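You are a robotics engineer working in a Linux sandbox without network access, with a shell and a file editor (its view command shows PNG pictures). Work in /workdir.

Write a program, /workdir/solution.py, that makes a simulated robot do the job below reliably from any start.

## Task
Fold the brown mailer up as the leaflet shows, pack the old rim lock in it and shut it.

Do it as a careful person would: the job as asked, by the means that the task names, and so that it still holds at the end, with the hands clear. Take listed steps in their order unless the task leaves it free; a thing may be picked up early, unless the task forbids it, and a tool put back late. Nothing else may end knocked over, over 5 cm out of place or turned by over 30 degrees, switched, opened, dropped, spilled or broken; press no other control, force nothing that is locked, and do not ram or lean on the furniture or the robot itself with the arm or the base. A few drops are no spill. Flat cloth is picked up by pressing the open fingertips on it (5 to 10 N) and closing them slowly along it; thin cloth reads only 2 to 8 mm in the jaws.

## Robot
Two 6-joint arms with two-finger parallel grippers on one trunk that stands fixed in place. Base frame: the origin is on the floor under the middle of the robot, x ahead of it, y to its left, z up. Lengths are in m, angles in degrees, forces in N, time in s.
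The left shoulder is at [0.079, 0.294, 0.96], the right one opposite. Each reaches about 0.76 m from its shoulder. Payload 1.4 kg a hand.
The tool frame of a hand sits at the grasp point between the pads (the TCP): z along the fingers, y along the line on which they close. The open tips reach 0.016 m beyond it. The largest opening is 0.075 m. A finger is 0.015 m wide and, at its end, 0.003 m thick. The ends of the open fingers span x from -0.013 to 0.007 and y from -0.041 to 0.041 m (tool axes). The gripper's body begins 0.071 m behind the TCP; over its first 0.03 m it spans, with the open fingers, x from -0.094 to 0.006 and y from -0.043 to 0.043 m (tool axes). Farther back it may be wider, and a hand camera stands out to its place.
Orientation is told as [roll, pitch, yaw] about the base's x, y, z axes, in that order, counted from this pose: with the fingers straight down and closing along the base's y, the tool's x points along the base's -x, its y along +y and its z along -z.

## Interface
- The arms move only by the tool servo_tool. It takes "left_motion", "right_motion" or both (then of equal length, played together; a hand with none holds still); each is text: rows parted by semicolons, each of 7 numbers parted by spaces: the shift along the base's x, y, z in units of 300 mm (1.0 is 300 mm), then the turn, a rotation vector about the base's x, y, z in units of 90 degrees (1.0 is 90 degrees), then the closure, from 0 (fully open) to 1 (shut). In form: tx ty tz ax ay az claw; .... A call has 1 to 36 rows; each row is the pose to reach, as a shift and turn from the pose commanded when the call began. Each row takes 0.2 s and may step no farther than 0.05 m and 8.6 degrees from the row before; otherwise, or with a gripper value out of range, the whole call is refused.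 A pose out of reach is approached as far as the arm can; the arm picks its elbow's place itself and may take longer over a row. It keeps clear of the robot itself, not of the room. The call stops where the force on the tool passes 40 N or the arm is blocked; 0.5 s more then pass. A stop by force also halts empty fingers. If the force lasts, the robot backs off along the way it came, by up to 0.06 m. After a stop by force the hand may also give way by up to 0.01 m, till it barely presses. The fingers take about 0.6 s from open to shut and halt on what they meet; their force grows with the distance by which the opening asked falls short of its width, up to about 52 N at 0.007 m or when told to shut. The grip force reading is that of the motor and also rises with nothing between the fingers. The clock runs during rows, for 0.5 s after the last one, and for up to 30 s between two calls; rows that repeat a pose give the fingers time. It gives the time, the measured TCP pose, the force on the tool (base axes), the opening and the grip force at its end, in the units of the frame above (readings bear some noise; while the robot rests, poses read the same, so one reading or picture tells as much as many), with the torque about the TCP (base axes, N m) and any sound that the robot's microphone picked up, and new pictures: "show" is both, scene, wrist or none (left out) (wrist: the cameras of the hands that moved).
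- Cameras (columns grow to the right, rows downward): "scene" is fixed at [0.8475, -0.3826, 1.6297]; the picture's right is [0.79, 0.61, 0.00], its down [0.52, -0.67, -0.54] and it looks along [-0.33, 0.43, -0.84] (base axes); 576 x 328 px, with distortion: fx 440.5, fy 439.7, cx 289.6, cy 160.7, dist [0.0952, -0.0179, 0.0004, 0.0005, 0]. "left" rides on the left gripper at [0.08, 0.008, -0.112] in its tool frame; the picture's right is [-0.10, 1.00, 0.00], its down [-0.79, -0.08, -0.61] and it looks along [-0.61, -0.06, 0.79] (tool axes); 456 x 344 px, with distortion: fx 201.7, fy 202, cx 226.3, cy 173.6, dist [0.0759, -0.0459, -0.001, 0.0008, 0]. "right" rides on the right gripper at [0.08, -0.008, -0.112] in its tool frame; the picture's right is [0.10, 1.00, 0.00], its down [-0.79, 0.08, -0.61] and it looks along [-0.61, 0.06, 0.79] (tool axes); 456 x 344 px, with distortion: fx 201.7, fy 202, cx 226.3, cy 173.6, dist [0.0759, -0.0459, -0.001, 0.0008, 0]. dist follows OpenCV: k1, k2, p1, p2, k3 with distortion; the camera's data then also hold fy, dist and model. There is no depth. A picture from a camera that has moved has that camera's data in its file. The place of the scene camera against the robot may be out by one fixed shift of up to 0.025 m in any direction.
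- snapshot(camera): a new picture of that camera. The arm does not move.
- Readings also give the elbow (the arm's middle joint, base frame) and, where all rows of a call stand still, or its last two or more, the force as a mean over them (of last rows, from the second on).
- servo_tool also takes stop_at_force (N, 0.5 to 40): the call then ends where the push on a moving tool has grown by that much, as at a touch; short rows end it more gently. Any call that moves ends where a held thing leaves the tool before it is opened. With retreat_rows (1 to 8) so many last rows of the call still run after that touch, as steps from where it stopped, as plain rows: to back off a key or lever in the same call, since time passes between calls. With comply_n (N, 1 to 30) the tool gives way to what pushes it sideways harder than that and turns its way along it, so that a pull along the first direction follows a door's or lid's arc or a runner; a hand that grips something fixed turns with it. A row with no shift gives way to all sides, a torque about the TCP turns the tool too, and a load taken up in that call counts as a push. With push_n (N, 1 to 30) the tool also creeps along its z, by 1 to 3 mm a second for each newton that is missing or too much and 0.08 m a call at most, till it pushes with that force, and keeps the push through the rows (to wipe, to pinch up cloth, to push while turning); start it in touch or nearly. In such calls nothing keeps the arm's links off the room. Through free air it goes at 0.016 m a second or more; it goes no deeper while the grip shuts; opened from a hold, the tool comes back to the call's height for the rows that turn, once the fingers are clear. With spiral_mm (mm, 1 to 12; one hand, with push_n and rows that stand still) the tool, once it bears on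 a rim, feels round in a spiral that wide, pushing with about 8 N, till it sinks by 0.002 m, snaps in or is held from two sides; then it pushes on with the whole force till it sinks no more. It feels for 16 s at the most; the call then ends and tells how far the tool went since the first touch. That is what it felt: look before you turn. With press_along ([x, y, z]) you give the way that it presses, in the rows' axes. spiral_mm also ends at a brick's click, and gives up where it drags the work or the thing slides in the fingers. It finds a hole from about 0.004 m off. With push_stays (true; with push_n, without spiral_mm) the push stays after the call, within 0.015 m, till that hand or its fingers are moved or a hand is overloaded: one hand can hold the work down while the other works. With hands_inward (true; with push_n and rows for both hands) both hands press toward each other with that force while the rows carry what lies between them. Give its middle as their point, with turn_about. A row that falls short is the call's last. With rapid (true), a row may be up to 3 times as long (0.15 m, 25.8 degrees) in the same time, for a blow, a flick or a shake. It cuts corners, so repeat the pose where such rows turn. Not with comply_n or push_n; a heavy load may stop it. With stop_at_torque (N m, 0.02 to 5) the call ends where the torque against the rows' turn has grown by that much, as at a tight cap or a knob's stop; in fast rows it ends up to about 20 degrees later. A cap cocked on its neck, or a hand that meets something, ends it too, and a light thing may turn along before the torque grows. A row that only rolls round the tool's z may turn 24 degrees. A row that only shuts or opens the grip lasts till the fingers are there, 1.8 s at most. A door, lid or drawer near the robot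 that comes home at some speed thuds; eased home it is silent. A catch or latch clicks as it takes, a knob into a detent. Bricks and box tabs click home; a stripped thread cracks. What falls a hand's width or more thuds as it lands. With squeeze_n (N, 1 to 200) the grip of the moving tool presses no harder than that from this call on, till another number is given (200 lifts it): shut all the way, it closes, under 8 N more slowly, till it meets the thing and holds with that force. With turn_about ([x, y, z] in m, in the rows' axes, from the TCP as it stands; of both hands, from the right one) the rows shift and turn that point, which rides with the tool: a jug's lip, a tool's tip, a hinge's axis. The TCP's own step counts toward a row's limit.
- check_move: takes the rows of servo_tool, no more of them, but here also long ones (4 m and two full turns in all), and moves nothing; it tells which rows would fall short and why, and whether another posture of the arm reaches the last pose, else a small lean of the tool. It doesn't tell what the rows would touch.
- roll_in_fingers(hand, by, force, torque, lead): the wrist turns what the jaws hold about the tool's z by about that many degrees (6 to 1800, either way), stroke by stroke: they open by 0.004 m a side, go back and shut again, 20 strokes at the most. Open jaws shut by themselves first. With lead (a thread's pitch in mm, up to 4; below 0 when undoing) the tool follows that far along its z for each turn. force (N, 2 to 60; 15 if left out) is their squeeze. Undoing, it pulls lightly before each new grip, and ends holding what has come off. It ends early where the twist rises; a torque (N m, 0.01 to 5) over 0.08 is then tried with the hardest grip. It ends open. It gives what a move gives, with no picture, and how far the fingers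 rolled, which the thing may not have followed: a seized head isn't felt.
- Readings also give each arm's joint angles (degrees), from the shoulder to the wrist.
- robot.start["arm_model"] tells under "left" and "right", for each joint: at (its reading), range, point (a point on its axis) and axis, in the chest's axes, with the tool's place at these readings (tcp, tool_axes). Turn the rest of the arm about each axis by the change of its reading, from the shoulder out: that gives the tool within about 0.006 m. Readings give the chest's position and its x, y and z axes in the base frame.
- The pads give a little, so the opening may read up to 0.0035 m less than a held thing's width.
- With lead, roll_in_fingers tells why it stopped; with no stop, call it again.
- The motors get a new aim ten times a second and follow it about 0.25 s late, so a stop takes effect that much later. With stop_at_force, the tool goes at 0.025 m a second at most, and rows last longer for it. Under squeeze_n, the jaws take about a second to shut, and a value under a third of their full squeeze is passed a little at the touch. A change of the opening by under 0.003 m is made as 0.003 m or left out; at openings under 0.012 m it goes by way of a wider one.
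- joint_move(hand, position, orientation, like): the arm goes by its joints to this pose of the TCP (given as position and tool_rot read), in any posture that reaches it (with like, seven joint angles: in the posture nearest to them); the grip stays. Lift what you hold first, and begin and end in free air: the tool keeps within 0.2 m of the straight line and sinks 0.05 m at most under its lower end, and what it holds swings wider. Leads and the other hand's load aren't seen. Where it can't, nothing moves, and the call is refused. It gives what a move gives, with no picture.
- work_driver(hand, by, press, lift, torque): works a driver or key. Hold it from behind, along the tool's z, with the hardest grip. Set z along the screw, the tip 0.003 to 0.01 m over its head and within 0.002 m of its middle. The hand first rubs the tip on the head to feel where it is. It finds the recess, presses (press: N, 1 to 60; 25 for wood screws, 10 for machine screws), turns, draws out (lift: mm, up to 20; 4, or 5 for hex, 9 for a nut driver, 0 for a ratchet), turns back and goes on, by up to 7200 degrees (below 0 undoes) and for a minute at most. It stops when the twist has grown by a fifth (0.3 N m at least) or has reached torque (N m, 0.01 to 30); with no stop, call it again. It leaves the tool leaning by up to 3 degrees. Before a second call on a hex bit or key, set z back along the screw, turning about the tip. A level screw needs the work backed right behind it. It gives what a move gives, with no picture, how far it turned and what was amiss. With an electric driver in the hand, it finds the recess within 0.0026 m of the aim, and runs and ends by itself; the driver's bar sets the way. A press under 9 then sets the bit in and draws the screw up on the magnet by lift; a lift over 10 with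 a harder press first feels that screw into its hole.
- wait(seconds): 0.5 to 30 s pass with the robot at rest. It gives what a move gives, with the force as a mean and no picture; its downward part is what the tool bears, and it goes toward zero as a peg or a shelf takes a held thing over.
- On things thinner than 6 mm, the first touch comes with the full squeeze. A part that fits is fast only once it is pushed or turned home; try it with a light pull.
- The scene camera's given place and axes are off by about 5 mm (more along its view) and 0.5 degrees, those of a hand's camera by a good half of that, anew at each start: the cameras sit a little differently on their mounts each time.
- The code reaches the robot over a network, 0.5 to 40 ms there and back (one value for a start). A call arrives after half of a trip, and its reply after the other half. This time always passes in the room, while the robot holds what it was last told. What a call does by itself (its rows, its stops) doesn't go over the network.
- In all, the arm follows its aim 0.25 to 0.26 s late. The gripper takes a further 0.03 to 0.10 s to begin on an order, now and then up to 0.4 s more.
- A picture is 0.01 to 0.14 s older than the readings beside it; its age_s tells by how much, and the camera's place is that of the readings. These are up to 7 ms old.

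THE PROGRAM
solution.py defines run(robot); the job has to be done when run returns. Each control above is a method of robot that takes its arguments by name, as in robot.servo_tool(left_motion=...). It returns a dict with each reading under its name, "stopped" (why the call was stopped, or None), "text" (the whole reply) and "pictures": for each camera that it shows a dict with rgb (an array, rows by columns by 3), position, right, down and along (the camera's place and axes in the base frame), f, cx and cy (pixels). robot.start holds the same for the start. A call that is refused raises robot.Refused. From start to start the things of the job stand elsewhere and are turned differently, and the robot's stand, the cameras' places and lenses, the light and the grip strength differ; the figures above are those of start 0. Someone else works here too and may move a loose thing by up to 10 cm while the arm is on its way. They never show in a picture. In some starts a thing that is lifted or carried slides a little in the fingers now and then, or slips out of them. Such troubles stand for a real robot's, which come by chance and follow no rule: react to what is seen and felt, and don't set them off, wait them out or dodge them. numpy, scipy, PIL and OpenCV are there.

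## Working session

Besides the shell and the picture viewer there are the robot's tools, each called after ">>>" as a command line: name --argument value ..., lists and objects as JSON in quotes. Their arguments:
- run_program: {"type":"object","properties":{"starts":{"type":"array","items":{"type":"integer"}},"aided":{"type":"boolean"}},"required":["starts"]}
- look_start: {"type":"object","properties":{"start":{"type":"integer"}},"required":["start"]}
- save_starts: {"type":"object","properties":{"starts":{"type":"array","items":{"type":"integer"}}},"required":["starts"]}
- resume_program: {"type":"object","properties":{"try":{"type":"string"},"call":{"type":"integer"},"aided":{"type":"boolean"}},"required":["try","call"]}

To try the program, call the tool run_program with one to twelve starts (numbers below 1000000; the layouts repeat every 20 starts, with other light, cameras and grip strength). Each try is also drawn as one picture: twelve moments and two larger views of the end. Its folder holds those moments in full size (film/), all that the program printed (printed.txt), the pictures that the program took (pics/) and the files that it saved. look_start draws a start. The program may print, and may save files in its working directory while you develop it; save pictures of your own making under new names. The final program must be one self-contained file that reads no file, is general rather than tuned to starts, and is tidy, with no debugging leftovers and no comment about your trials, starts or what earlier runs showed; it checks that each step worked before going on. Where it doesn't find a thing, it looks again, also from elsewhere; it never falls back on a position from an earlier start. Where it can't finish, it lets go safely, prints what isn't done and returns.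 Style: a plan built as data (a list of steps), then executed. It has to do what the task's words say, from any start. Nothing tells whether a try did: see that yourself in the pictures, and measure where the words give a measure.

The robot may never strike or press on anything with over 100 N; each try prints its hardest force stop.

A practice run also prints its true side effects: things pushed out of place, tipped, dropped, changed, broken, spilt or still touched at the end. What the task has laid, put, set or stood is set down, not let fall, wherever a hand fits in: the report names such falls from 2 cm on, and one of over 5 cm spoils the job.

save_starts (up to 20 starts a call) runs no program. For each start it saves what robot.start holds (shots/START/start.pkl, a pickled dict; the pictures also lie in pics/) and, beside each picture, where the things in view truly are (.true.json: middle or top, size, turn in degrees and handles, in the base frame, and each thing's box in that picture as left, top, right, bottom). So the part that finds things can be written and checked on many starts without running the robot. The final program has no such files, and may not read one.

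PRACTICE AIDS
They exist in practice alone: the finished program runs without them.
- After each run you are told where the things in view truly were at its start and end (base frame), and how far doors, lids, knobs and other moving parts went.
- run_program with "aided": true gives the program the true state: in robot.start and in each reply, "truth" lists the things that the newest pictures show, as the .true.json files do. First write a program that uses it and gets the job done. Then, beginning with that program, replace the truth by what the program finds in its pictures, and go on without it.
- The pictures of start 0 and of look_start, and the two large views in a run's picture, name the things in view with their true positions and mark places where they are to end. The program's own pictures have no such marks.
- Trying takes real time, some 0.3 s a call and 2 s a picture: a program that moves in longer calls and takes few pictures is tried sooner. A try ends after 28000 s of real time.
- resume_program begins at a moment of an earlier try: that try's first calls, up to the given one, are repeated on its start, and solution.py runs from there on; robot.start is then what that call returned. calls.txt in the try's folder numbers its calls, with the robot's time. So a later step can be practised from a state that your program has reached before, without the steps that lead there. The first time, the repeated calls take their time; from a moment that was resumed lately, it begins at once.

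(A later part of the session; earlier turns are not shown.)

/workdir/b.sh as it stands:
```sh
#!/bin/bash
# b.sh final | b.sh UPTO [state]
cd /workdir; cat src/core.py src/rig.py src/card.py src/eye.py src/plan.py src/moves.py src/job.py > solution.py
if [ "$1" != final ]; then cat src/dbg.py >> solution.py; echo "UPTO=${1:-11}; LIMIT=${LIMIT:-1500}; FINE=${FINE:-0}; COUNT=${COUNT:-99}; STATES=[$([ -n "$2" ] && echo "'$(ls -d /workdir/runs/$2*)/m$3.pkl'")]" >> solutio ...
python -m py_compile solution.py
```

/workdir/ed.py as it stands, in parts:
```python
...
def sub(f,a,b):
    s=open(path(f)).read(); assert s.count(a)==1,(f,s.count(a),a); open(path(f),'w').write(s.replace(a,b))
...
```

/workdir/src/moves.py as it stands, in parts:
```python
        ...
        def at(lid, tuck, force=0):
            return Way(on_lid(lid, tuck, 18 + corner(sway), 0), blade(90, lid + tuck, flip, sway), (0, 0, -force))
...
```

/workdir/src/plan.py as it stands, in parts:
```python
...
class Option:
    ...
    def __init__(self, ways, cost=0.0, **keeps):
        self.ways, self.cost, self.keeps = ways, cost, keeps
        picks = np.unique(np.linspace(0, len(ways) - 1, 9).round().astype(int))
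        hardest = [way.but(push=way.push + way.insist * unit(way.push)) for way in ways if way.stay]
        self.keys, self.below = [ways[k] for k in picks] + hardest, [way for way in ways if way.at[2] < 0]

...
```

```bash
cd /workdir; cat > a_.py <<'E'
from ed import *
sub('plan',"self.keys, self.below = [ways[k] for k in picks] + hardest, [way for way in ways if way.at[2] < 0]",
"self.keys = [ways[k] for k in picks] + hardest + ways[1:2] * (1 not in picks)\n        self.below = [way for way in ways if way.at[2] < 0]")
E
python a_.py; FINE=0 LIMIT=2600 ./b.sh 11; cat kall.sh; cat kin.py; cat src/dbg.py
```

```text
export OMP_NUM_THREADS=1 OPENBLAS_NUM_THREADS=1; python kin.py 0 1 2 3 4 5 6 7 8 9 > /tmp/k0.txt 2>&1 & python kin.py 10 11 12 13 14 15 16 17 18 19 > /tmp/k1.txt 2>&1; wait; cat /tmp/k0.txt /tmp/k1.txt | sed 's/calls.*//'
# kinematic mock of the whole job over layouts
from lib import *
from scipy.spatial.transform import Rotation as Rot
R0=np.diag([-1.,1.,-1.])
class Mock:
    class Refused(Exception): pass
    def __init__(s,i): s.start=start(i); s.cur=dict(s.start); s.calls=0; s.hold=0.002
    def servo_tool(s,**k):
        r=dict(s.cur); r['stopped']=None; r['text']=''; s.calls+=1
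        for h in('left','right'):
            if h+'_motion' in k:
                A=np.array([[float(x) for x in row.split()] for row in k[h+'_motion'].split(';')]); assert len(A)<=36
                D=np.vstack([np.zeros(7),A]); assert np.linalg.norm(np.diff(D[:,:3],axis=0),axis=1).max()*.3<=.05
                Q=Rot.from_rotvec(D[:,3:6]*np.pi/2); assert np.degrees((Q[1:]*Q[:-1].inv()).magnitude()).max()<=8.6
                r[h+'_position']=np.array(r[h+'_position'])+A[-1,:3]*.3; r[h+'_tool_rot']=(Q[-1]*Rot.from_euler('xyz',r[h+'_tool_rot'],degrees=True)).as_euler('xyz',degrees=True); r[h+'_width']=max(.075*(1-A[-1,6]),s.hold); n=len(A)
        r['time']+=n*.2+.5; s.cur=r; return r
LAY=pickle.load(open('layouts.pkl','rb'))
LOCKS={0:(.684,-.074,-79),1:(.599,.351,-3),2:(.532,.282,160),3:(.588,-.172,35),4:(.548,-.125,168),5:(.527,-.156,-155),6:(.625,-.109,-138),7:(.539,-.122,-48),8:(.545,.376,-109),9:(.599,.306,164),10:(.535,-.128,63),11:(.64,-.132,96),12:(.513,-.032,-102),13:(.537,-.188,-57),14:(.609,-.003,-24),15:(.59,.274,-154),16:(.563,.015,61),17:(.524,.013,-128),18:(.569,-.189,-48),19:(.607,-.176,1)}
import lib
lib.bare=lambda views,poses:bare0([View("scene",J.robot.start["pictures"]["scene"],None,np.zeros(12))],poses)
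bare0=bare; search=lambda views,look,thing,*a:(thing.pose,1); lib.search=search
class K(Job):
    def survey(s):
        m=truth(s.i)['brown mailer']; s.mailer.pose=(*m['centre'][:2],m['yaw']); s.edge,s.leaflet.pose=LAY[s.i]; s.lock.pose=LOCKS[s.i]; s.o=[]; s.looks=0; s.warn=[]; s.surveyed=True
        for arm in SIDE: s.perch(arm)
        go=s.arms.go
        def go2(paths,**k):
            for h,w in paths.items():
                w=[w] if isinstance(w,Way) else w; m=room(h,[a.slack() for a in w],(0,0,0))[0]; o=s.arms.aim[OTHER[h]]
                c=arms_apart(*(stack(w),(o.tcp,o.axes))[::SIDE[h]]).min()
                if m<-2: s.o.append('!m%.0f'%m+(str(w[-1].at.round())+str(w[-1].joints(h).round()) if m<-10 else ''))
                if c<-3 and len(paths)<2: s.o.append('!c%.0f'%c)
            go(paths,**k)
        s.arms.go=go2; s.arms.settle=lambda arm:None; s.arms.track=lambda paths,within=0,**k:(go2(paths,**k),0)[1]; s.eyes.view=lambda *a:None
    def look(s,*a,**k): s.looks+=1; return []
    def find_lock(s): pass
    def spot_lock(s,*a): return True
    def check_lock(s): s.packed=s.in_tray()
    def carry(s,o,route,end):
        s.o.append('[%s%d %.0f %.0f %.0f]'%(''.join(a[0] for a in o),len(route),*(end*[100,100,1])[:2],wrap(end[2]))); Job.carry(s,o,route,end)
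    def station(s,steps):
        r=Job.station(s,steps); s.o.append('%d%s%.0f'%(r[0].stage,r[1][0],r[0].rank(s,s.mailer.pose[None])[0,1])); s.robot.hold=.056 if isinstance(r[0],Pack) else .002; return r
    def pack(s,*a): Job.pack(s,*a); s.robot.hold=.002
    def let_go(s):
        s.o.append("LETGO")
        if not s.crowded: raise KeyError
    def set_aside(s): s.robot.hold=.056; Job.set_aside(s); s.robot.hold=.002; s.o.append("ASIDE%s"%s.lock.pose.round(2))
for st in PLAN:
    if st.play is Job.pack: st.play=K.pack
    if st.play is Job.set_aside: st.play=K.set_aside
rt=Planner.route
def rt2(s,*a):
    r=rt(s,*a)
    if r[1]<5: J.o.append('!r%.0f'%r[1])
    return r
Planner.route=rt2
if __name__=='__main__':
  for i in map(int,sys.argv[1:]):
    t=time.time(); J=K(Mock(i%20)); J.i=i%20; LOCKS[0]=(.712,.02,-80) if i==20 else LOCKS[0]; J.eyes.view=lambda *a:None; J.survey()
    if i>=20: pass
    try: J.work_off(PLAN)
    except KeyError: pass
    print(i,' '.join(J.o),'| t%.0f cpu%.0f calls%d looks%d'%(J.robot.cur['time'],time.time()-t,J.robot.calls,J.looks),flush=True)


import pickle, os, time, traceback
TN={'front':'front wall','back':'back wall','lid':'lid','tuck':'tuck flap'}
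for sd in SIDE: TN.update({sd+' '+a:sd+' '+b for a,b in (('front ear','front ear'),('back ear','back ear'),('outer','outer wall'),('top','wall top'),('inner','inner wall'),('wing','lid wing'))})
AB={k:({'base':'tilt'}.get(k,k[:2]) if ' ' not in k else ''.join(w[0] for w in k.split())) for k in list(TN)+['base']}
class Spy:
    def __init__(s,robot,n=0): s.r=robot; s.n=n; s.start=robot.start; s.Refused=robot.Refused; s.T={}; s.t=0; s.note(robot.start)
    def note(s,r):
        s.now={t['name'].replace('brown mailer ',''):t for t in r.get('truth',[])}; s.T.update(s.now); s.t=r.get('time',s.t)
    def __getattr__(s,name):
        def f(**k):
            s.n+=1; r=getattr(s.r,name)(**k); s.note(r); return r
        return f
def fv(x): return '('+' '.join('%.0f'%y for y in np.round(x)+0)+')'
def out(*a,f='out.txt'): print(*a,file=open(f,'a'))
def patch(J):
    R=J.robot; A=J.arms; J.log=[]
    def tp():
        m=R.T.get('brown mailer'); return np.array([*m['centre'][:2],m['yaw']]) if m else J.mailer.pose
    def ta():
        a={k:R.now[n]['now'] for k,n in TN.items() if n in R.now and 'now' in R.now[n]}
        if 'brown mailer' in R.now: a['base']=R.now['brown mailer'].get('tilt',0)
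        return a
    def both_out(*a): out(*a); out(*a,f='trace.txt')
    J.out=both_out; prev={}
    send=A.send
    def send2(o,l,k):
        try: return send(o,l,k)
        finally:
            p=tp(); M=spin(2,-p[2]); c=np.array([*p[:2]*1000,0]); a=ta(); ch={k:v for k,v in a.items() if abs(v-prev.get(k,0))>=2}; prev.update(ch)
            s='  %d t%.0f box%s'%(R.n,R.t,fv(p*[1000,1000,1]))
            for h in o:
                w=A.where(h); s+=' |%s%s e%s w%.0f'%(h[0],fv(M@(w.at-c)),fv(M@(w.at-A.aim[h].at)),A.width(h))
            lk=R.now.get('old rim lock')
            if lk and math.dist(lk['centre'],prev.get('lk',(0,0,0)))>.004: prev['lk']=lk['centre']; both_out('    %d lock at'%R.n,fv(np.array(lk['centre'])*1000),lk['yaw'])
            s+=' '+' '.join('%s=%.0f'%(AB[k],v) for k,v in ch.items()); out(s,f='trace.txt')
            for line in A.last['text'].split('\n'):
                if 'heard' in line or 'stopped' in line: both_out('    %d'%R.n,line[:90])
                elif 'out of reach' in line: both_out('    %d'%R.n,line.replace('hand out of reach, approached as far as the arm can','')[:90],*[fv(A.last[h+'_joint angles']) for h in SIDE])
    A.send=send2
    go=A.go
    def go2(paths,**k):
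        paths={h:[w] if isinstance(w,Way) else list(w) for h,w in paths.items()}
        if not FINE or k.get('step',30)>20: return go(paths,**k)
        for i in range(max(map(len,paths.values()))): go({h:w[min(i,len(w)-1)] for h,w in paths.items()},**k)
    A.go=go2
    def wrap_(name,after):
        fn=getattr(J,name)
        def g(*a,**k):
            r=fn(*a,**k); after(r,*a,**k); return r
        setattr(J,name,g)
    view=J.eyes.view; seen=[]
    def view2(c):
        v=view(c); v.call=R.n; seen.append(v); return v
    J.eyes.view=view2
    def shot(views,tag):
        ims=[]
        for v in views:
            im=np.clip((v.picture['rgb']/255.)**.8*255,0,255).astype(np.uint8); im[v.hidden>0]=im[v.hidden>0]*[.8,.8,.8]+[0,0,30]
            for t,c in zip((J.mailer,J.lock,J.leaflet),((0,255,0),(0,255,255),(255,0,255))):
                for f in t.shown():
                    p=v.project(f)
                    if np.isfinite(p).all(): cv2.polylines(im,[(16*p.clip(-9999,9999)).astype(np.int32)],True,c,1,cv2.LINE_AA,4)
            ims.append(cv2.copyMakeBorder(im,0,344-im.shape[0],0,0,0))
        os.makedirs('looks',exist_ok=True); cv2.imwrite('looks/%04d%s.jpg'%(R.n,tag),np.hstack(ims)[...,::-1])
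    look=J.look
    def look2(*a,**k):
        rec=dict(before=J.mailer.state.copy(),errors=J.eyes.errors.copy(),sureness=J.eyes.sureness.copy(),a=[list(x) for x in a],k=k,last={k:v for k,v in A.last.items() if k not in('pictures','text')},edge=J.edge,leaflet=J.leaflet.state.copy(),lock=J.lock.state.copy()); del seen[:]
        try: return look(*a,**k)
        finally:
            p=tp(); e=J.mailer.pose-p; an=ta(); rec.update(after=J.mailer.state.copy(),calls=[(v.camera,v.call) for v in seen],true=p,angles=an); J.log.append(rec); shot(seen,'')
            bad=' '.join('%s %.0f/%.0f'%(AB[k],J.mailer[k],v) for k,v in an.items() if abs(J.mailer[k]-v)>8)
            err=np.r_[(spin(2,-p[2])@e)[:2]*1000,wrap(e[2])]; line='   look %d err%s cov%.2f %s'%(R.n,fv(err),np.median(cover(seen,'brown',J.mailer) or [1]),bad)
            (both_out if bad or abs(err).max()>4.5 else lambda x:out(x,f='trace.txt'))(line)
    J.look=look2
    def lock_err(r,views,*a):
        t=R.T.get('old rim lock'); shot(views[-3:],'L')
        both_out('   lock %d %s cov%.2f'%(R.n,r,max(cover(views,'iron',J.lock,J.leaflet.shown()+J.mailer.shown()[1:]),default=0)),fv(np.r_[(J.lock.pose[:2]-t['centre'][:2])*1000,(J.lock.pose[2]-t['yaw']+90)%180-90]) if t else '')
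    wrap_('spot_lock',lock_err); wrap_('stroke',lambda r,*a:out('   stroke miss %.0f'%r,f='trace.txt'))
    wrap_('carry',lambda r,o,route,end:both_out(' carried %s %d to%s miss%s'%('+'.join(h+fv(x.ways[-1].at) for h,x in o.items()),len(route),fv(end*[1000,1000,1]),fv(np.r_[(tp()-end)[:2]*1000,wrap(tp()[2]-end[2])]))))
    wrap_('station',lambda r,steps:both_out(' > %s: %s m%.0f opt %d/%s'%(r[0].name,r[1],r[0].rank(J,J.mailer.pose[None])[0,1],r[0].work.index(r[2]),r[3] and r[0].hold.index(r[3]))))
    wrap_('survey',lambda r:both_out('survey t%.0f'%R.t,J.edge.round(3),J.leaflet.pose.round(2),'\n',J.eyes.errors.round(1).tolist()))
    def seat():
        m,l=R.T['brown mailer'],R.T['old rim lock']; return fv((spin(2,-m['yaw'])@(np.array(l['centre'])-m['centre']))*1000)+'%.0f'%wrap(l['yaw']-m['yaw'])
    wrap_('shift_lock',lambda r,arm,put,shift:both_out('  shifted by %.0f'%shift)); J.seat=seat
    att=J.attempt
    def att2(plan,steps,again):
        pickle.dump(dict(n=R.n,arms={k:getattr(A,k) for k in('offset','heading','command','clicks','adrift')},aim={h:a.__dict__ for h,a in A.aim.items()},eyes={k:getattr(J.eyes,k) for k in('errors','sureness','mounts')},things=[t.state for t in(J.mailer,J.lock,J.leaflet)],edge=J.edge,packed=J.packed,crowded=J.crowded,start=R.start,T=R.T),open('m%d.pkl'%R.n,'wb'))
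        both_out('MARK %d t%.0f stage %d'%(R.n,R.t,steps[0].stage)); J.packed and steps[0].stage in(8,10) and both_out('  seat',seat()); pickle.dump(J.log,open('log.pkl','wb'))
        J.count=getattr(J,'count',0)+1
        if R.t>LIMIT or steps[0].stage>UPTO or J.count>COUNT: raise KeyboardInterrupt
        try: att(plan,steps,again)
        except Trouble as e: both_out('TROUBLE %d'%R.n,e); raise
    J.attempt=att2
def run(robot):
    spy=Spy(robot); d=None
    for f in STATES:
        x=pickle.load(open(f,'rb'))
        if np.allclose(x['start']['chest position'],robot.start['chest position'],atol=1) and len(STATES)==1: d=x
    if d: spy.start=dict(robot.start,pictures=d['start']['pictures']); spy.n=d['n']; spy.T={**d['T'],**spy.T}
    J=Job(spy); t0=time.time()
    if d:
        J.arms.__dict__.update(d['arms']); J.arms.aim={h:Way(**a) for h,a in d['aim'].items()}; J.eyes.__dict__.update(d['eyes']); J.edge=d['edge']; J.packed=d['packed']; J.crowded=d.get('crowded'); J.surveyed=True
        for t,st in zip((J.mailer,J.lock,J.leaflet),d['things']): t.state=st
    patch(J)
    try:
        J.work_off(PLAN)
    except Trouble as e: J.out('TROUBLE',e)
    except KeyboardInterrupt: pass
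    except Exception: J.out('\n'.join(traceback.format_exc().split('\n')[-8:]))
    pickle.dump(J.log,open('log.pkl','wb'))
    J.out('END t%.0f real%.0f'%(spy.t,time.time()-t0),[s.name for s in PLAN if not s.is_done(J)][:2],' '.join('%s%.0f'%(AB[k],spy.T[n]['now']) for k,n in TN.items() if n in spy.T and 'now' in spy.T[n] and abs(spy.T[n]['now']-90)>6))
```

```bash
cd /workdir; cat src/card.py src/eye.py
```

```text
# ---------------------------------------------------------------- the things, in mm: u along the mailer, v toward its lid

CARD = 2.9
FRONT, BACK, END = -49.5, 49.5, 88.2
HALVES = {'left': -1, 'right': 1}


def both(*half):
    return list(half) + [(-u, v) for u, v in half[::-1]]


def blank():
    """Each panel's parent, a point on its crease, the crease's direction, and its outline when flat."""
    panels = {
        'base': (None, (0, BACK), (-1, 0), both((END, FRONT), (END, BACK))),
        'front': ('base', (0, FRONT), (-1, 0), both((85, FRONT), (85, -97), (10, -97), (7, -90), (2, -87))),
        'back': ('base', (0, BACK), (1, 0), both((85, BACK), (85, 97.6))),
        'lid': ('back', (0, 97.6), (1, 0), both((77, 97.6), (77, 193.1))),
        'tuck': ('lid', (0, 193.1), (1, 0), both((73, 193.1), (73, 216), (70, 226), (63, 233), (53, 236))),
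    }
    ear = [(85, 52.5), (127, 52.5), (131, 56), (131, 80), (106, 95), (85, 96.5)]
    for half, s in HALVES.items():
        for name, parent, u, corners in (
                ('front ear', 'front', 85, [(u, -v) for u, v in ear]),
                ('back ear', 'back', 85, ear),
                ('outer', 'base', END, [(END, -50.5), (136.4, -50.5), (136.4, 50.5), (END, 50.5)]),
                ('top', half + ' outer', 136.4, [(136.4, -47), (143, -47), (143, 47), (136.4, 47)]),
                ('inner', half + ' top', 143, [(143, -46.5), (190, -44.5), (190, -9), (193, -8), (193, 8), (190, 9),
                                               (190, 44.5), (143, 46.5)]),
                ('wing', 'lid', 77, [(77, 100), (86, 101.5), (96, 110), (106, 124), (116, 142), (116, 173), (77, 187)])):
            panels[f'{half} {name}'] = (parent, (s * u, 0), (0, -s), [(s * a, b) for a, b in corners])
    return panels


LOCK_SIZE, LOCK_WEIGHT, LEAFLET_SIZE = (0.105, 0.056, 0.02), 4.0, (0.43, 0.2, 0.27, 65)
LOCK = {'bottom': (None, (0, 0), (1, 0), both((46.5, -27), (46.5, 27))),
        'side': ('bottom', (0, 27), (1, 0), both((46.5, 27), (46.5, 45))),
        'top': ('side', (0, 45), (1, 0), both((46.5, 45), (46.5, 99)))}
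LEAFLET = {'face': (None, (0, -96), (1, 0), both((210, -96), (210, 201)))}


def rim(corners, step):
    """For points along an outline: the point, and 1 mm from it along the outline, outward and off the panel."""
    corners = np.column_stack([corners, np.zeros(len(corners))])
    sense, points = np.sign(cv2.contourArea(corners[:, :2].astype(np.float32), oriented=True)), []
    for a, b in zip(corners, np.roll(corners, -1, 0)):
        count, along = round(math.dist(a, b) / step), unit(b - a)
        points += [a + (b - a) * (k + 0.5) / count + [(0, 0, 0), along, sense * np.cross(along, (0, 0, 1)), (0, 0, 1)]
                   for k in range(count)]
    return np.array(points)


def spread(corners, step):
    """Points over a panel and along its outline, about `step` apart."""
    corners = np.array(corners, np.float32)
    ranges = [np.arange(low + step / 2, high, step) for low, high in zip(corners.min(0), corners.max(0))]
    points = [p for p in itertools.product(*ranges) if cv2.pointPolygonTest(corners, p, False) > 0]
    for a, b in zip(corners, np.roll(corners, -1, 0)):
        points += list(np.linspace(a, b, 1 + int(math.dist(a, b) / step), endpoint=False))
    return np.column_stack([points, np.zeros(len(points))])


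class Thing:
    """Flat panels joined by creases. Its state is x and y in mm, the yaw, and the angle of each crease."""

    def __init__(self, panels, **angles):
        self.panels, self.slot = panels, {name: k + 3 for k, name in enumerate(panels)}
        self.state = np.array([0, 0, 0] + [angles.get(name, 0) for name in panels], float)
        self.rims, self.dots, self.faces = ([make(panel[3], step) for panel in panels.values()]
                                            for make, step in ((rim, 8), (spread, 30), (spread, 999)))

    def __getitem__(self, name):
        return self.state[self.slot[name]]

    def __setitem__(self, name, angle):
        self.state[self.slot[name]] = angle

    def bend(self, angles):
        for name, angle in angles.items():
            self[name] = angle

    @property
    def pose(self):
        return self.state[:3] / (1000, 1000, 1)

    @pose.setter
    def pose(self, pose):
        self.state[:3] = np.multiply(pose, (1000, 1000, 1))

    def parts(self, points, state):
        """Points given panel by panel on the flat, as they lie in the base frame in this state."""
        turns = turn([np.multiply((*panel[2], 0), angle) for panel, angle in zip(self.panels.values(), state[3:])])
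        frames, parts = {None: (spin(2, state[2]), np.array([*state[:2], 1000 * TABLE + CARD / 2]))}, []
        for (name, (parent, point, _, _)), own, some in zip(self.panels.items(), turns, points):
            (m, shift), point = frames[parent], np.array([*point, 0.0])
            m, shift = frames[name] = m @ own, shift + m @ (point - own @ point)
            parts.append((some @ m.T + shift) / 1000)
        return parts

    def shown(self):
        return self.parts(self.faces, self.state)

    def cloud(self):
        return np.concatenate(self.parts(self.dots, self.state))

    def own_cloud(self):
        return np.concatenate(self.parts(self.dots, np.r_[0, 0, 0, self.state[3:]]))

    def pairs(self, inset, every=1):
        """Points just inside and just outside of each edge, in the thing's own frame."""
        points = np.concatenate(self.parts(self.rims, np.r_[0, 0, 0, self.state[3:]]))[::every]
        return points[:, :1] + (points[:, 2:3] - points[:, :1]) * [[-inset], [inset]]


# ---------------------------------------------------------------- seeing

CAMERAS = ('left', 'right', 'scene')
ERRORS = {'hand': [0.6, 0.6, 0.6, 2, 2.5, 3, 3, 3, 3, 0.35, 0.35, 0.35], 'scene': [1] * 6 + [15] * 3 + [0.6] * 3}
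PLAY = {'hand': [0.08, 0.12, 0.12, 0.4, 0.35, 0.35] + [0.4] * 3 + [0.05] * 3, 'scene': [1] * 6 + [0.3] * 3 + [0.02] * 3}


def lattice(*ranges, count=4):
    return np.array(list(itertools.product(*(np.linspace(low, high, count) for low, high in ranges)))) / 1000


def solids(arm, tcp, axes, gap):
    """Clouds of points whose hulls cover an arm: its links first, then its hand."""
    joints = forward(arm, inverse(arm, tcp, axes)[0])[2]
    links = [(joints[k:k + 2, None] + lattice(*[(-42, 42)] * 3, count=2)).reshape(-1, 3) for k in range(4)]
    parts = [lattice((-94, 8), (-62, 62), (-101, -69)), lattice((-85, 0), (-40, 40), (-215, -101))]
    parts += [np.vstack([lattice((-7, 8), (gap / 2 - 1, gap / 2 + 4), (17, 17)),
                         lattice((-94, 8), (gap / 2 - 1, gap / 2 + 27), (-71, -71))]) * (1, s, 1) for s in (1, -1)]
    return links + [tcp + part @ axes.T for part in [lattice((0, 110), (-22, 22), (-145, -97))] + parts]


def sample(layer, pixels, outside=np.nan):
    flat = np.nan_to_num(pixels, nan=-9).astype(np.float32).reshape(-1, 2)
    rows = np.vstack([flat, np.zeros((-len(flat) % 1000, 2), np.float32)]).reshape(-1, 1000, 2)
    return cv2.remap(layer, rows, None, cv2.INTER_LINEAR, borderValue=outside).ravel()[:len(flat)].reshape(pixels.shape[:-1])


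def axes_of(picture):
    return Rotation.from_matrix(np.column_stack([picture['right'], picture['down'], picture['along']])).as_matrix()


class View:
    """One picture, where its camera stood, and what its pixels look like."""

    def __init__(self, camera, picture, mount, errors):
        self.camera, self.picture, self.mount = camera, picture, mount
        self.kind, self.play = 'hand' if mount else 'scene', np.zeros(12)
        if mount:
            tool = axes_of(picture) @ mount[1].T
            self.joints = inverse(camera, picture['position'] - tool @ mount[0], tool)[0]
        self.stand = self.corrected(errors)
        rgb = cv2.GaussianBlur(picture['rgb'].astype(np.float32), (0, 0), 0.7)
        red, blue, self.light = rgb[..., 0], rgb[..., 2], rgb.max(-1)
        brown = (red - blue) / (red + blue + 30)
        cast = np.median(np.append(brown[(self.light > 70) & (brown < 0.17)], 0.06))
        self.warm = red * (1 - cast) - blue * (1 + cast)
        self.brown = np.clip((self.warm / (red + blue + 30) - 0.05) / 0.12, 0, 1)
        self.hidden = np.zeros(red.shape, np.uint8)

    def corrected(self, errors):
        """The camera's place and axes, given the errors of the arm's six joints and of the camera's mount."""
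        errors, place, axes = errors + self.play, np.array(self.picture['position']), axes_of(self.picture)
        if self.mount:
            tcp, tool = forward(self.camera, self.joints + errors[:6])[:2]
            place, axes = tcp + tool @ self.mount[0], tool @ self.mount[1]
        return place + axes @ errors[6:9] / 1000, axes @ turn(errors[9:])

    def project(self, points, stand=None):
        place, axes = stand or self.stand
        lens, local = self.picture, (points - place) @ axes
        flat = local[..., :2] / np.where(local[..., 2:] > 0.015, local[..., 2:], np.nan)
        (x, y), (k1, k2, p1, p2, k3) = np.moveaxis(flat, -1, 0), lens['dist']
        r = np.minimum(x * x + y * y, 2.2)
        scale = 1 + r * (k1 + r * (k2 + r * k3)) + 2 * (p1 * y + p2 * x)
        return np.stack([lens['f'] * (x * scale + p2 * r) + lens['cx'], lens['fy'] * (y * scale + p1 * r) + lens['cy']], -1)

    def hulls(self, clouds):
        mask = np.zeros_like(self.hidden)
        for pixels in map(self.project, clouds):
            pixels = np.clip(pixels[np.isfinite(pixels[:, 0])], -9999, 9999)
            if len(pixels) > 2:
                cv2.fillConvexPoly(mask, cv2.convexHull(pixels.round().astype(np.int32)), 1)
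        return mask

    def outline(self, faces):
        mask = np.zeros_like(self.hidden)
        for pixels in map(self.project, faces):
            if np.isfinite(pixels).all():
                cv2.fillPoly(mask, [(16 * np.clip(pixels, -9999, 9999)).round().astype(np.int32)], 1, shift=4)
        return mask

    def layer(self, look, screens=()):
        """How 'brown', 'grey', 'white', 'bright' or like 'iron' each pixel is, from 0 to 1; not a number where hidden.

        The lock's iron is told from a shadow by the bright specks on it."""
        hidden = self.hidden | cv2.dilate(self.outline(screens), np.ones((7, 7), np.uint8))
        layer = {'brown': self.brown, 'grey': 1 - self.brown, 'white': (self.shade() + 0.3) / 0.8 * (1 - self.brown),
                 'bright': self.shade() / 4 + 0.75}.get(look)
        if look == 'iron':
            solid = cv2.morphologyEx(self.shade(), cv2.MORPH_OPEN, cv2.getStructuringElement(cv2.MORPH_ELLIPSE, (11, 11)))
            specks = np.clip(self.shade() - solid - 0.3, 0, 0.4) * (solid < -0.4) * (hidden == 0)
            layer = -solid / 1.7 * np.minimum(200 * cv2.GaussianBlur(specks, (0, 0), 11), 1)
        return np.where(hidden, np.nan, np.clip(layer, 0, 1)).astype(np.float32)

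    def shade(self):
        """The logarithm of each pixel's brightness against that of the table."""
        usual = np.median(np.append(self.light[(self.brown < 0.3) & (self.hidden == 0) & (self.light > 60)], 110))
        return np.log((self.light + 5) / (usual + 5)).astype(np.float32)

    def evidence(self, edge, leaflet, target):
        """For each pixel, the area in square mm that speaks for card being there (above 0) or against it."""
        (place, axes), lens = self.stand, self.picture
        y, x = np.indices(self.hidden.shape)
        rays = np.dstack([(x - lens['cx']) / lens['f'], (y - lens['cy']) / lens['fy'], np.ones(x.shape)]) @ axes.T
        spots = place[:2] + rays[..., :2] * (TABLE - place[2]) / np.minimum(rays[..., 2:], -0.05)
        plain = (np.abs(spots @ edge[:2] - edge[2] - 0.3) < 0.29) & (self.outline(leaflet.shown()) == 0)
        weights = np.where(self.brown > 0.5, plain, -1.0 * (self.shade() > -0.7)) * (self.hidden == 0)
        return (weights * (1000 * math.dist(place, target) / lens['f']) ** 2).astype(np.float32)

    def silhouette(self, rims, faces):
        """The edge points that should show against the background: their indices, pixels and outward normals."""
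        at, along, out, off = np.moveaxis(self.project(rims), 1, 0)
        normal = (along - at)[:, ::-1] * (1, -1)
        normal /= np.linalg.norm(normal, axis=1, keepdims=True) + 1e-9
        normal *= np.sign(((out - at) * normal).sum(1, keepdims=True))
        at = at + normal * np.abs(((off - at) * normal).sum(1, keepdims=True)) * CARD / 2
        probes = at[:, None] + normal[:, None] * [[-3], [2], [4]]
        covered, hidden = (sample(mask.astype(np.float32), probes, 1) for mask in (self.outline(faces), self.hidden))
        shown = np.flatnonzero((covered[:, 1:].max(1) < 0.3) & (covered[:, 0] > 0.5) & (hidden.max(1) < 0.1))
        return shown, at[shown], normal[shown]

    def shift(self, at, normal, most=36):
        """The shift in pixels that lays these edge points best onto the card's outline."""
        steps, layer = np.arange(-most, most + 1, 3), self.layer('brown')
        shifts = np.stack(np.meshgrid(steps, steps), -1).reshape(-1, 1, 2)
        contrast = sample(layer, at + shifts - 4 * normal) - sample(layer, at + shifts + 4 * normal)
        return shifts[np.argmax(np.nansum(contrast, 1) - 0.02 * np.abs(shifts).sum((1, 2)))]

    def edges(self, at, normal, reach):
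        """How far along each normal the card ends, in pixels; not a number where it is not seen to."""
        steps = np.arange(-reach - 2.5, reach + 2.6, 0.5)
        line = at[:, None] + normal[:, None] * steps[:, None]
        warm, brown, steps = sample(self.warm, line), sample(self.layer('brown'), line), steps[5:-5]
        drop = np.nan_to_num(np.maximum(warm[:, 3:-7] - warm[:, 7:-3], 0) * (brown[:, :-10] - brown[:, 10:] > 0.55))
        peak = steps[np.argmax(drop * (1 - 0.5 * (steps / reach) ** 2), 1)]
        weight = drop ** 3 * (np.abs(steps - peak[:, None]) < 1.6)
        return np.where(weight.any(1), weight @ steps / (weight.sum(1) + 1e-9), np.nan)


def contrast(layers, pairs, poses, look):
    """For each pose, by how much the inner points of the pairs stand out from the outer ones, on average.

    In brightness a step counts either way."""
    total, count, most = np.zeros(len(poses)), np.zeros(len(poses)), {'iron': 0.3, 'bright': 0.12}.get(look, 1)
    for (view, layer), first in itertools.product(layers, range(0, len(poses), 2000)):
        some = slice(first, first + 2000)
        values = sample(layer, view.project(placed(pairs.reshape(-1, 3), poses[some])))
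        steps = np.clip(values[:, ::2] - values[:, 1::2], -most, most) / most
        total[some] += np.nansum(np.abs(steps) if look == 'bright' else steps, 1)
        count[some] += np.isfinite(steps).sum(1)
    return total / (count + len(pairs) / 2)


def search(views, look, thing, centre, spans, step, allowed=None, screens=()):
    """The pose within `spans` of `centre` where a thing's outline fits the pictures best, and how well."""
    layers, size = [(view, view.layer(look, screens)) for view in views], np.abs(thing.pairs(0)[..., :2]).max()
    steps, finest = np.array([step, step, np.degrees(1.3 * step / size)]), 1.3 if look == 'bright' else 4
    while True:
        lines = [np.linspace(-span, span, 2 * math.ceil(span / one) + 1) for span, one in zip(spans, steps)]
        poses = centre + np.stack(np.meshgrid(*lines), -1).reshape(-1, 3)
        poses = poses[allowed(poses)] if allowed and allowed(poses).any() else poses
        scores = contrast(layers, thing.pairs(max(900 * steps[0], finest), 3 if len(poses) > 3000 else 1), poses, look)
        centre, spans, steps = poses[scores.argmax()], 1.2 * steps, steps / 2.5
        if steps[0] < 0.0008:
            return centre, scores.max()


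def cover(views, look, thing, screens=()):
    """For each picture that shows enough of a thing, how much its silhouette has its look."""
    values = [view.layer(look, screens)[view.outline(thing.shown()) > 0] for view in views]
    return [np.nanmean(some) for some in values if np.isfinite(some).sum() > max(60, len(some) / 3)]


def bare(views, poses):
    """Whether the grey of the table is seen all round each of these poses."""
    points = placed(lattice((-100, 100), (-80, 80), (0, 0), count=3)[::3] + (0, 0, TABLE), poses)
    votes = np.nansum([sample(view.layer('grey'), view.project(points)) - 0.6 for view in views], 0)
    return (votes >= 0).all(1) & ((votes > 0).sum(1) > 6)


def agreement(maps, thing):
    """The area of card in the thing's silhouettes, less the area there that is plainly not card."""
    faces = thing.shown()
    return sum(float(cv2.sumElems(weights * view.outline(faces))[0]) for view, weights in maps)


def scan(maps, thing, names, angles):
    """Sets creases to the one angle that agrees best with the pictures, favouring the angles that they have."""
    usual, tries = thing.state, []
    for change in [{}] + [dict.fromkeys(names, angle) for angle in angles]:
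        thing.state = usual.copy()
        thing.bend(change)
        tries.append((agreement(maps, thing) - 5 * np.abs(thing.state - usual).max(), thing.state))
    thing.state = max(tries, key=lambda entry: entry[0])[1]


def table_edge(views, mailer):
    """The table's edge between the robot and the mailer, as its inward normal and its offset.

    It is the line where the grey begins, with nothing but grey behind it."""
    layers = [(view, np.where(view.shade() > -0.9, view.layer('grey', mailer.shown()), np.nan)) for view in views]
    near, behind = mailer.pose[:2], lattice((30, 150), (-300, 350), (0, 0), count=8)[::8] + (0, 0, TABLE)
    angle, gap = np.degrees(np.arctan2(near[1], near[0])), 0.13
    for turns, gaps, inset in ((80, 0.17, 0.012), (5, 0.016, 0.005), (1, 0.004, 0.003)):
        angles, gaps = np.reshape(np.meshgrid(angle + turns * np.linspace(-1, 1, 41), gap + gaps * np.linspace(-1, 1, 29)), (2, -1))
        lines = np.column_stack([near - gaps[:, None] * np.transpose(cs(angles)), angles])
        pairs = np.array([[(s * inset, along, TABLE) for s in (1, -1)] for along in np.linspace(-0.3, 0.35, 60)])
        grey = np.hstack([sample(layer, view.project(placed(behind, lines))) for view, layer in layers])
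        floor = np.nansum(1 - grey, 1) / (np.isfinite(grey).sum(1) + 5)
        best = np.argmax(contrast(layers, pairs, lines, 'grey') - 100 * inset * floor)
        angle, gap = angles[best], gaps[best]
    return np.array([*cs(angle), near @ cs(angle) - gap])


class Eyes:
    """Takes pictures and fits the mailer to them, along with the errors of the arms and of the cameras."""

    def __init__(self, arms):
        self.arms, self.errors, self.mounts = arms, np.zeros((3, 12)), {}
        self.sureness = np.diag(np.ravel([ERRORS['hand'], ERRORS['hand'], ERRORS['scene']]) ** -2.0)
        for arm in SIDE:
            (tcp, axes), picture = arms.reading(arm), arms.robot.start['pictures'][arm]
            self.mounts[arm] = axes.T @ (picture['position'] - tcp), axes.T @ axes_of(picture)

    def view(self, camera):
        picture = self.arms.robot.snapshot(camera=camera)['pictures'][camera]
        view = View(camera, picture, self.mounts.get(camera), self.errors[CAMERAS.index(camera)])
        clouds = [lattice((-60, 155), (-430, 430), (803, 857), count=6)]
        for arm in SIDE:
            if arm != camera:
                clouds += solids(arm, *self.arms.pose(arm), self.arms.width(arm))
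            else:
                tool = view.stand[1] @ view.mount[1].T
                clouds += solids(arm, view.stand[0] - tool @ view.mount[0], tool, self.arms.width(arm))[5:]
        view.hidden = cv2.dilate(view.hulls(clouds), np.ones((9, 9), np.uint8))
        return view

    def fit(self, views, thing, doubt, reaches=(12, 9, 6, 4, 3, 3), rough=(), learn=False):
        """Refines the thing's state, each part by about its `doubt`. Tells how many edge points agree with it."""
        size, prior = len(thing.state), np.r_[thing.state, self.errors.ravel(), np.zeros(12 * len(views))]
        sureness = np.diag(np.r_[doubt, np.ones(36), np.ravel([PLAY[view.kind] for view in views])] ** -2.0)
        sureness[size:size + 36, size:size + 36] = self.sureness
        guess = prior + np.r_[np.zeros(size + 36), np.ravel([view.play for view in views])]
        for reach in reaches:
            rows = self.linearise(views, thing, guess, reach, rough if reach == reaches[0] else ())
            slopes, misses = (np.concatenate(parts) for parts in zip(*rows))
            slopes, misses, step = slopes[np.isfinite(misses)], misses[np.isfinite(misses)], np.zeros(len(guess))
            for scale in (reach, reach / 2, reach / 4, reach / 4):
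                weighted = slopes.T / (1 + ((misses - slopes @ step) / scale) ** 2) / max(reach / 2.5, 1.5) ** 2
                total = weighted @ slopes + sureness
                step = np.linalg.solve(total, weighted @ misses + sureness @ (prior - guess))
            guess = guess + step
        thing.state = guess[:size]
        if learn:
            self.errors = guess[size:size + 36].reshape(3, 12)
            self.sureness = np.linalg.inv(np.linalg.inv(total)[size:size + 36, size:size + 36])
            self.arms.offset.update(zip(SIDE, self.errors[:2, :6]))
        return (np.abs(misses - slopes @ step) < 1.5).sum()

    def linearise(self, views, thing, guess, reach, rough):
        """For each view: how its edge points move with each unknown, and how far they are from the card's edge."""
        size, rows = len(thing.state), []
        rims, faces = np.concatenate(thing.parts(thing.rims, guess[:size])), thing.parts(thing.faces, guess[:size])
        centres = [some[:, 0] for some in thing.rims]
        nudged = np.array([np.concatenate(thing.parts(centres, guess[:size] + nudge)) for nudge in 0.1 * np.eye(size)])
        for k, view in enumerate(views):
            shared, own = size + 12 * CAMERAS.index(view.camera), size + 36 + 12 * k
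            errors, view.play = guess[shared:shared + 12], guess[own:own + 12]
            view.stand = view.corrected(errors)
            shown, at, normal = view.silhouette(rims, faces)
            slopes, misses = np.zeros((len(shown), len(guess))), np.zeros(0)
            if len(shown):
                moved = [*view.project(nudged[:, shown])] + [view.project(rims[shown, 0], view.corrected(errors + nudge))
                                                            for nudge in 0.1 * np.eye(12)]
                moved = np.nan_to_num(((moved - view.project(rims[shown, 0])) * normal).sum(-1).T) / 0.1
                slopes[:, :size] = moved[:, :size]
                slopes[:, shared:shared + 12] = slopes[:, own:own + 12] = moved[:, size:]
                shift = view.shift(at, normal) if view in rough else np.zeros(2)
                misses = view.edges(at + shift, normal, reach) + (normal * shift).sum(1)
            rows.append((slopes, misses))
        return rows
```

```bash
cd /workdir; (bash kall.sh > /tmp/kall.txt 2>&1; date >> /tmp/kall.txt) ; cat /tmp/kall.txt
```

```text
Still running in the background as job /tmp/bash_jobs.1000/b6e3543355fe (pid 15885).
```

```bash
cat /tmp/kall.txt
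```

```text
0 [lr3 44 -2 -38] 1r11 2r11 [l6 42 5 -8] 3l25 [l12 42 23 -83] 4r25 4r25 4l25 4l25 5l25 5r24 6r25 6r25 [r6 34 20 -113] 7l21 8r23 8l14 [l6 34 20 157] 9l25 10l25 11l25 | t610 cpu87 
1 [l4 34 22 -9] 1r25 2r25 [l1 32 20 -13] 3l11 [l13 40 22 -88] 4r25 4l25 4r25 4l25 5r21 5l18 [l17 35 25 92] 7l24 8l20 8r19 [l7 35 25 167] 9l25 10l25 11l25 | t566 cpu45 
2 [lr7 31 19 -7] 1r10 2r9 [l4 35 15 11] 3l16 [l8 32 23 -49] 4r17 [r4 32 23 -109] 4l18 4l14 4r17 [r7 42 20 -79] 5l25 5r19 [l17 35 23 86] 7l25 8r21 8l21 [l5 35 23 161] 9l25 10l25 11l25 | t597 cpu72 
3 [l5 34 -8 -16] 1r22 2r21 3l15 [l13 44 2 -91] 4r25 4l25 4r25 4l22 5r25 5l25 7r19 [l16 44 12 89] 8r25 8l22 [l4 44 12 149] 9l25 10l25 11l25 | t553 cpu71 
4 [lr2 31 9 -25] [lr2 31 8 -43] [l6 29 -4 -43] [l4 34 -10 -43] 1r24 2r22 [r10 34 2 2] 3l25 [l15 41 -13 -88] 4l25 4r25 4l25 4r20 5r25 5l25 [r15 34 15 -103] 7r25 8l22 8r13 [l7 36 12 -28] 9l25 10l25 11l25 | t634 cpu101 
5 [l8 31 -5 -9] 1r24 2r23 3l19 [r13 31 -0 126] 4r25 4r21 [r18 43 7 -84] 4r25 4r25 5r24 5l21 7r25 8r19 [l4 38 7 -114] 8l25 9r25 10r25 11l25 | t544 cpu65 
6 [l4 39 1 -20] 1r25 2r25 3l10 [l8 44 4 -95] 4l25 4l25 4r25 4r18 5l25 5r25 7r17 [l16 46 11 85] 8r25 8l25 [l4 46 11 145] 9l25 10l25 11l25 | t551 cpu52 
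7 [lr4 32 4 -57] [lr4 32 -3 -49] [lr3 32 -7 -37] 1r21 2r21 3l9 [l9 34 0 -112] 4l25 4l25 [l8 39 -10 -82] 4r25 4r24 5r25 [l5 42 -2 -97] 5l25 [r10 29 5 -127] 7r25 8l25 [l13 29 3 53] 8l25 9r25 10r25 11l25 | t663 cpu71 
8 [lr1 26 28 -25] !m-8 !m-8 !m-8 [l4 31 23 -25] 1r25 2r25 [l3 32 19 5] 3l9 [l12 40 27 -85] 4r25 4r25 4l25 4l14 5r17 [l1 40 24 -81] 5l21 [l14 37 24 84] 7l25 8r25 8l15 [l7 37 27 174] 9l25 10l25 11l25 | t592 cpu68 
9 [l4 35 24 46] [lr2 35 22 29] [lr2 35 21 11] [lr3 35 16 -4] 1r25 2r25 3l25 [l12 40 21 -94] 4r25 4l25 4r25 4l25 5r17 5l16 [l15 35 24 86] 7l25 8r23 8l19 [l6 32 24 161] 9l25 10l25 11l23 | t618 cpu54 
10 [lr3 34 3 -16] [l4 30 -6 -16] [lr2 30 -8 -31] 1r21 2r21 3l11 [r15 42 -13 -91] 4l25 4r25 4l25 4r19 5l25 5r25 [l10 32 -1 -106] 7r25 8l16 [l4 35 -1 -61] 8r25 9l15 10l15 11l25 | t602 cpu110 
11 [lr3 40 -5 -34] [l3 35 -7 -34] 1r25 2r25 3l21 [l13 43 8 -94] 4l25 4r25 4l24 4r21 5l25 5r23 6r25 6r25 [l9 35 18 -124] 7r25 8r14 8l15 9r17 10r24 11l25 | t600 cpu74 
break the back crease: the lock may be in the way
12 [lr3 28 10 -22] [lr2 28 10 -40] LETGO ASIDE[   0.7   -0.2 -162. ] [lr7 31 -0 -40] [lr6 36 -10 -38] [l1 33 -10 -38] 1r25 2r24 3l16 [r11 46 -3 -83] 4r25 4l25 4r25 4l22 5r25 5l25 7r23 [r15 46 -10 97] 8r25 8l19 [r4 46 -10 37] 9r25 10r25 11r25 | t685 cpu146 
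13 [lr2 47 18 -87] [lr2 47 18 -69] [lr6 41 11 -54] [l1 38 12 -54] 1r11 2r14 [l7 46 12 6] 3l25 4r13 [l8 43 12 -99] 4l25 4r25 4r24 5l25 5r15 7r19 [l13 46 15 96] 8r25 8l15 [l4 46 12 141] 9l25 10l25 11l25 | t642 cpu126 
14 [l5 35 10 -24] [l2 35 5 -24] 1r23 2r22 3l22 [l9 45 3 -84] 4r25 4l25 4r25 4l14 5r25 5l25 [l22 40 23 96] 7l25 8r25 8l18 [l4 40 23 156] 9l25 10l25 11l25 | t550 cpu65 
15 [l6 33 17 -14] 1r25 2r25 [l4 38 15 5] 3l12 [l14 43 20 -85] 4r25 4r25 4l25 4l25 5r25 5l18 [l12 38 40 -115] 7l25 8r19 [l20 38 20 65] 8r25 9r25 10r25 11l25 | t564 cpu43 
16 [lr6 34 6 -47] 1r9 [lr3 31 4 -32] 2r25 3l21 [l12 44 1 -92] 4l25 4r25 4l25 4r21 5l25 5r25 [l11 36 16 -122] 7r25 8l25 8r15 9r24 10r25 11l25 | t573 cpu49 
break the back crease: the lock may be in the way
17 [lr2 32 13 -15] LETGO ASIDE[   0.7   -0.1 -178. ] [lr3 34 11 -29] [lr5 36 5 -44] [lr4 39 0 -33] 1r22 2r22 3l11 [l9 44 8 -93] 4l25 4r25 4l24 4r25 5l25 5r25 7r20 [l8 36 15 -123] 8l25 8r13 9r24 10r25 11l25 | t621 cpu119 
18 [lr1 32 2 -58] [lr1 32 2 -43] [lr2 32 2 -25] [lr3 32 -0 -51] [lr3 32 -5 -36] 1r5 [l2 32 -10 -36] 2r25 3l17 [l14 45 -13 -96] 4l25 4l25 4r23 4r18 5l25 5r25 [l12 32 2 -111] 7r25 8l25 [l11 32 2 54] 8l25 9r25 10r25 11l25 | t675 cpu89 
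19 [l7 36 -9 -44] [l1 36 -12 -44] 1r24 2r24 [l12 36 -2 -134] 3r25 4l23 [l10 43 -12 -89] 4l25 4r25 4r20 5r25 5l25 [r18 31 18 -104] 7r25 8r17 8l14 [r8 38 11 -134] 9r25 10r25 11l25 | t583 cpu71 
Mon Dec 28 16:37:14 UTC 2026
```

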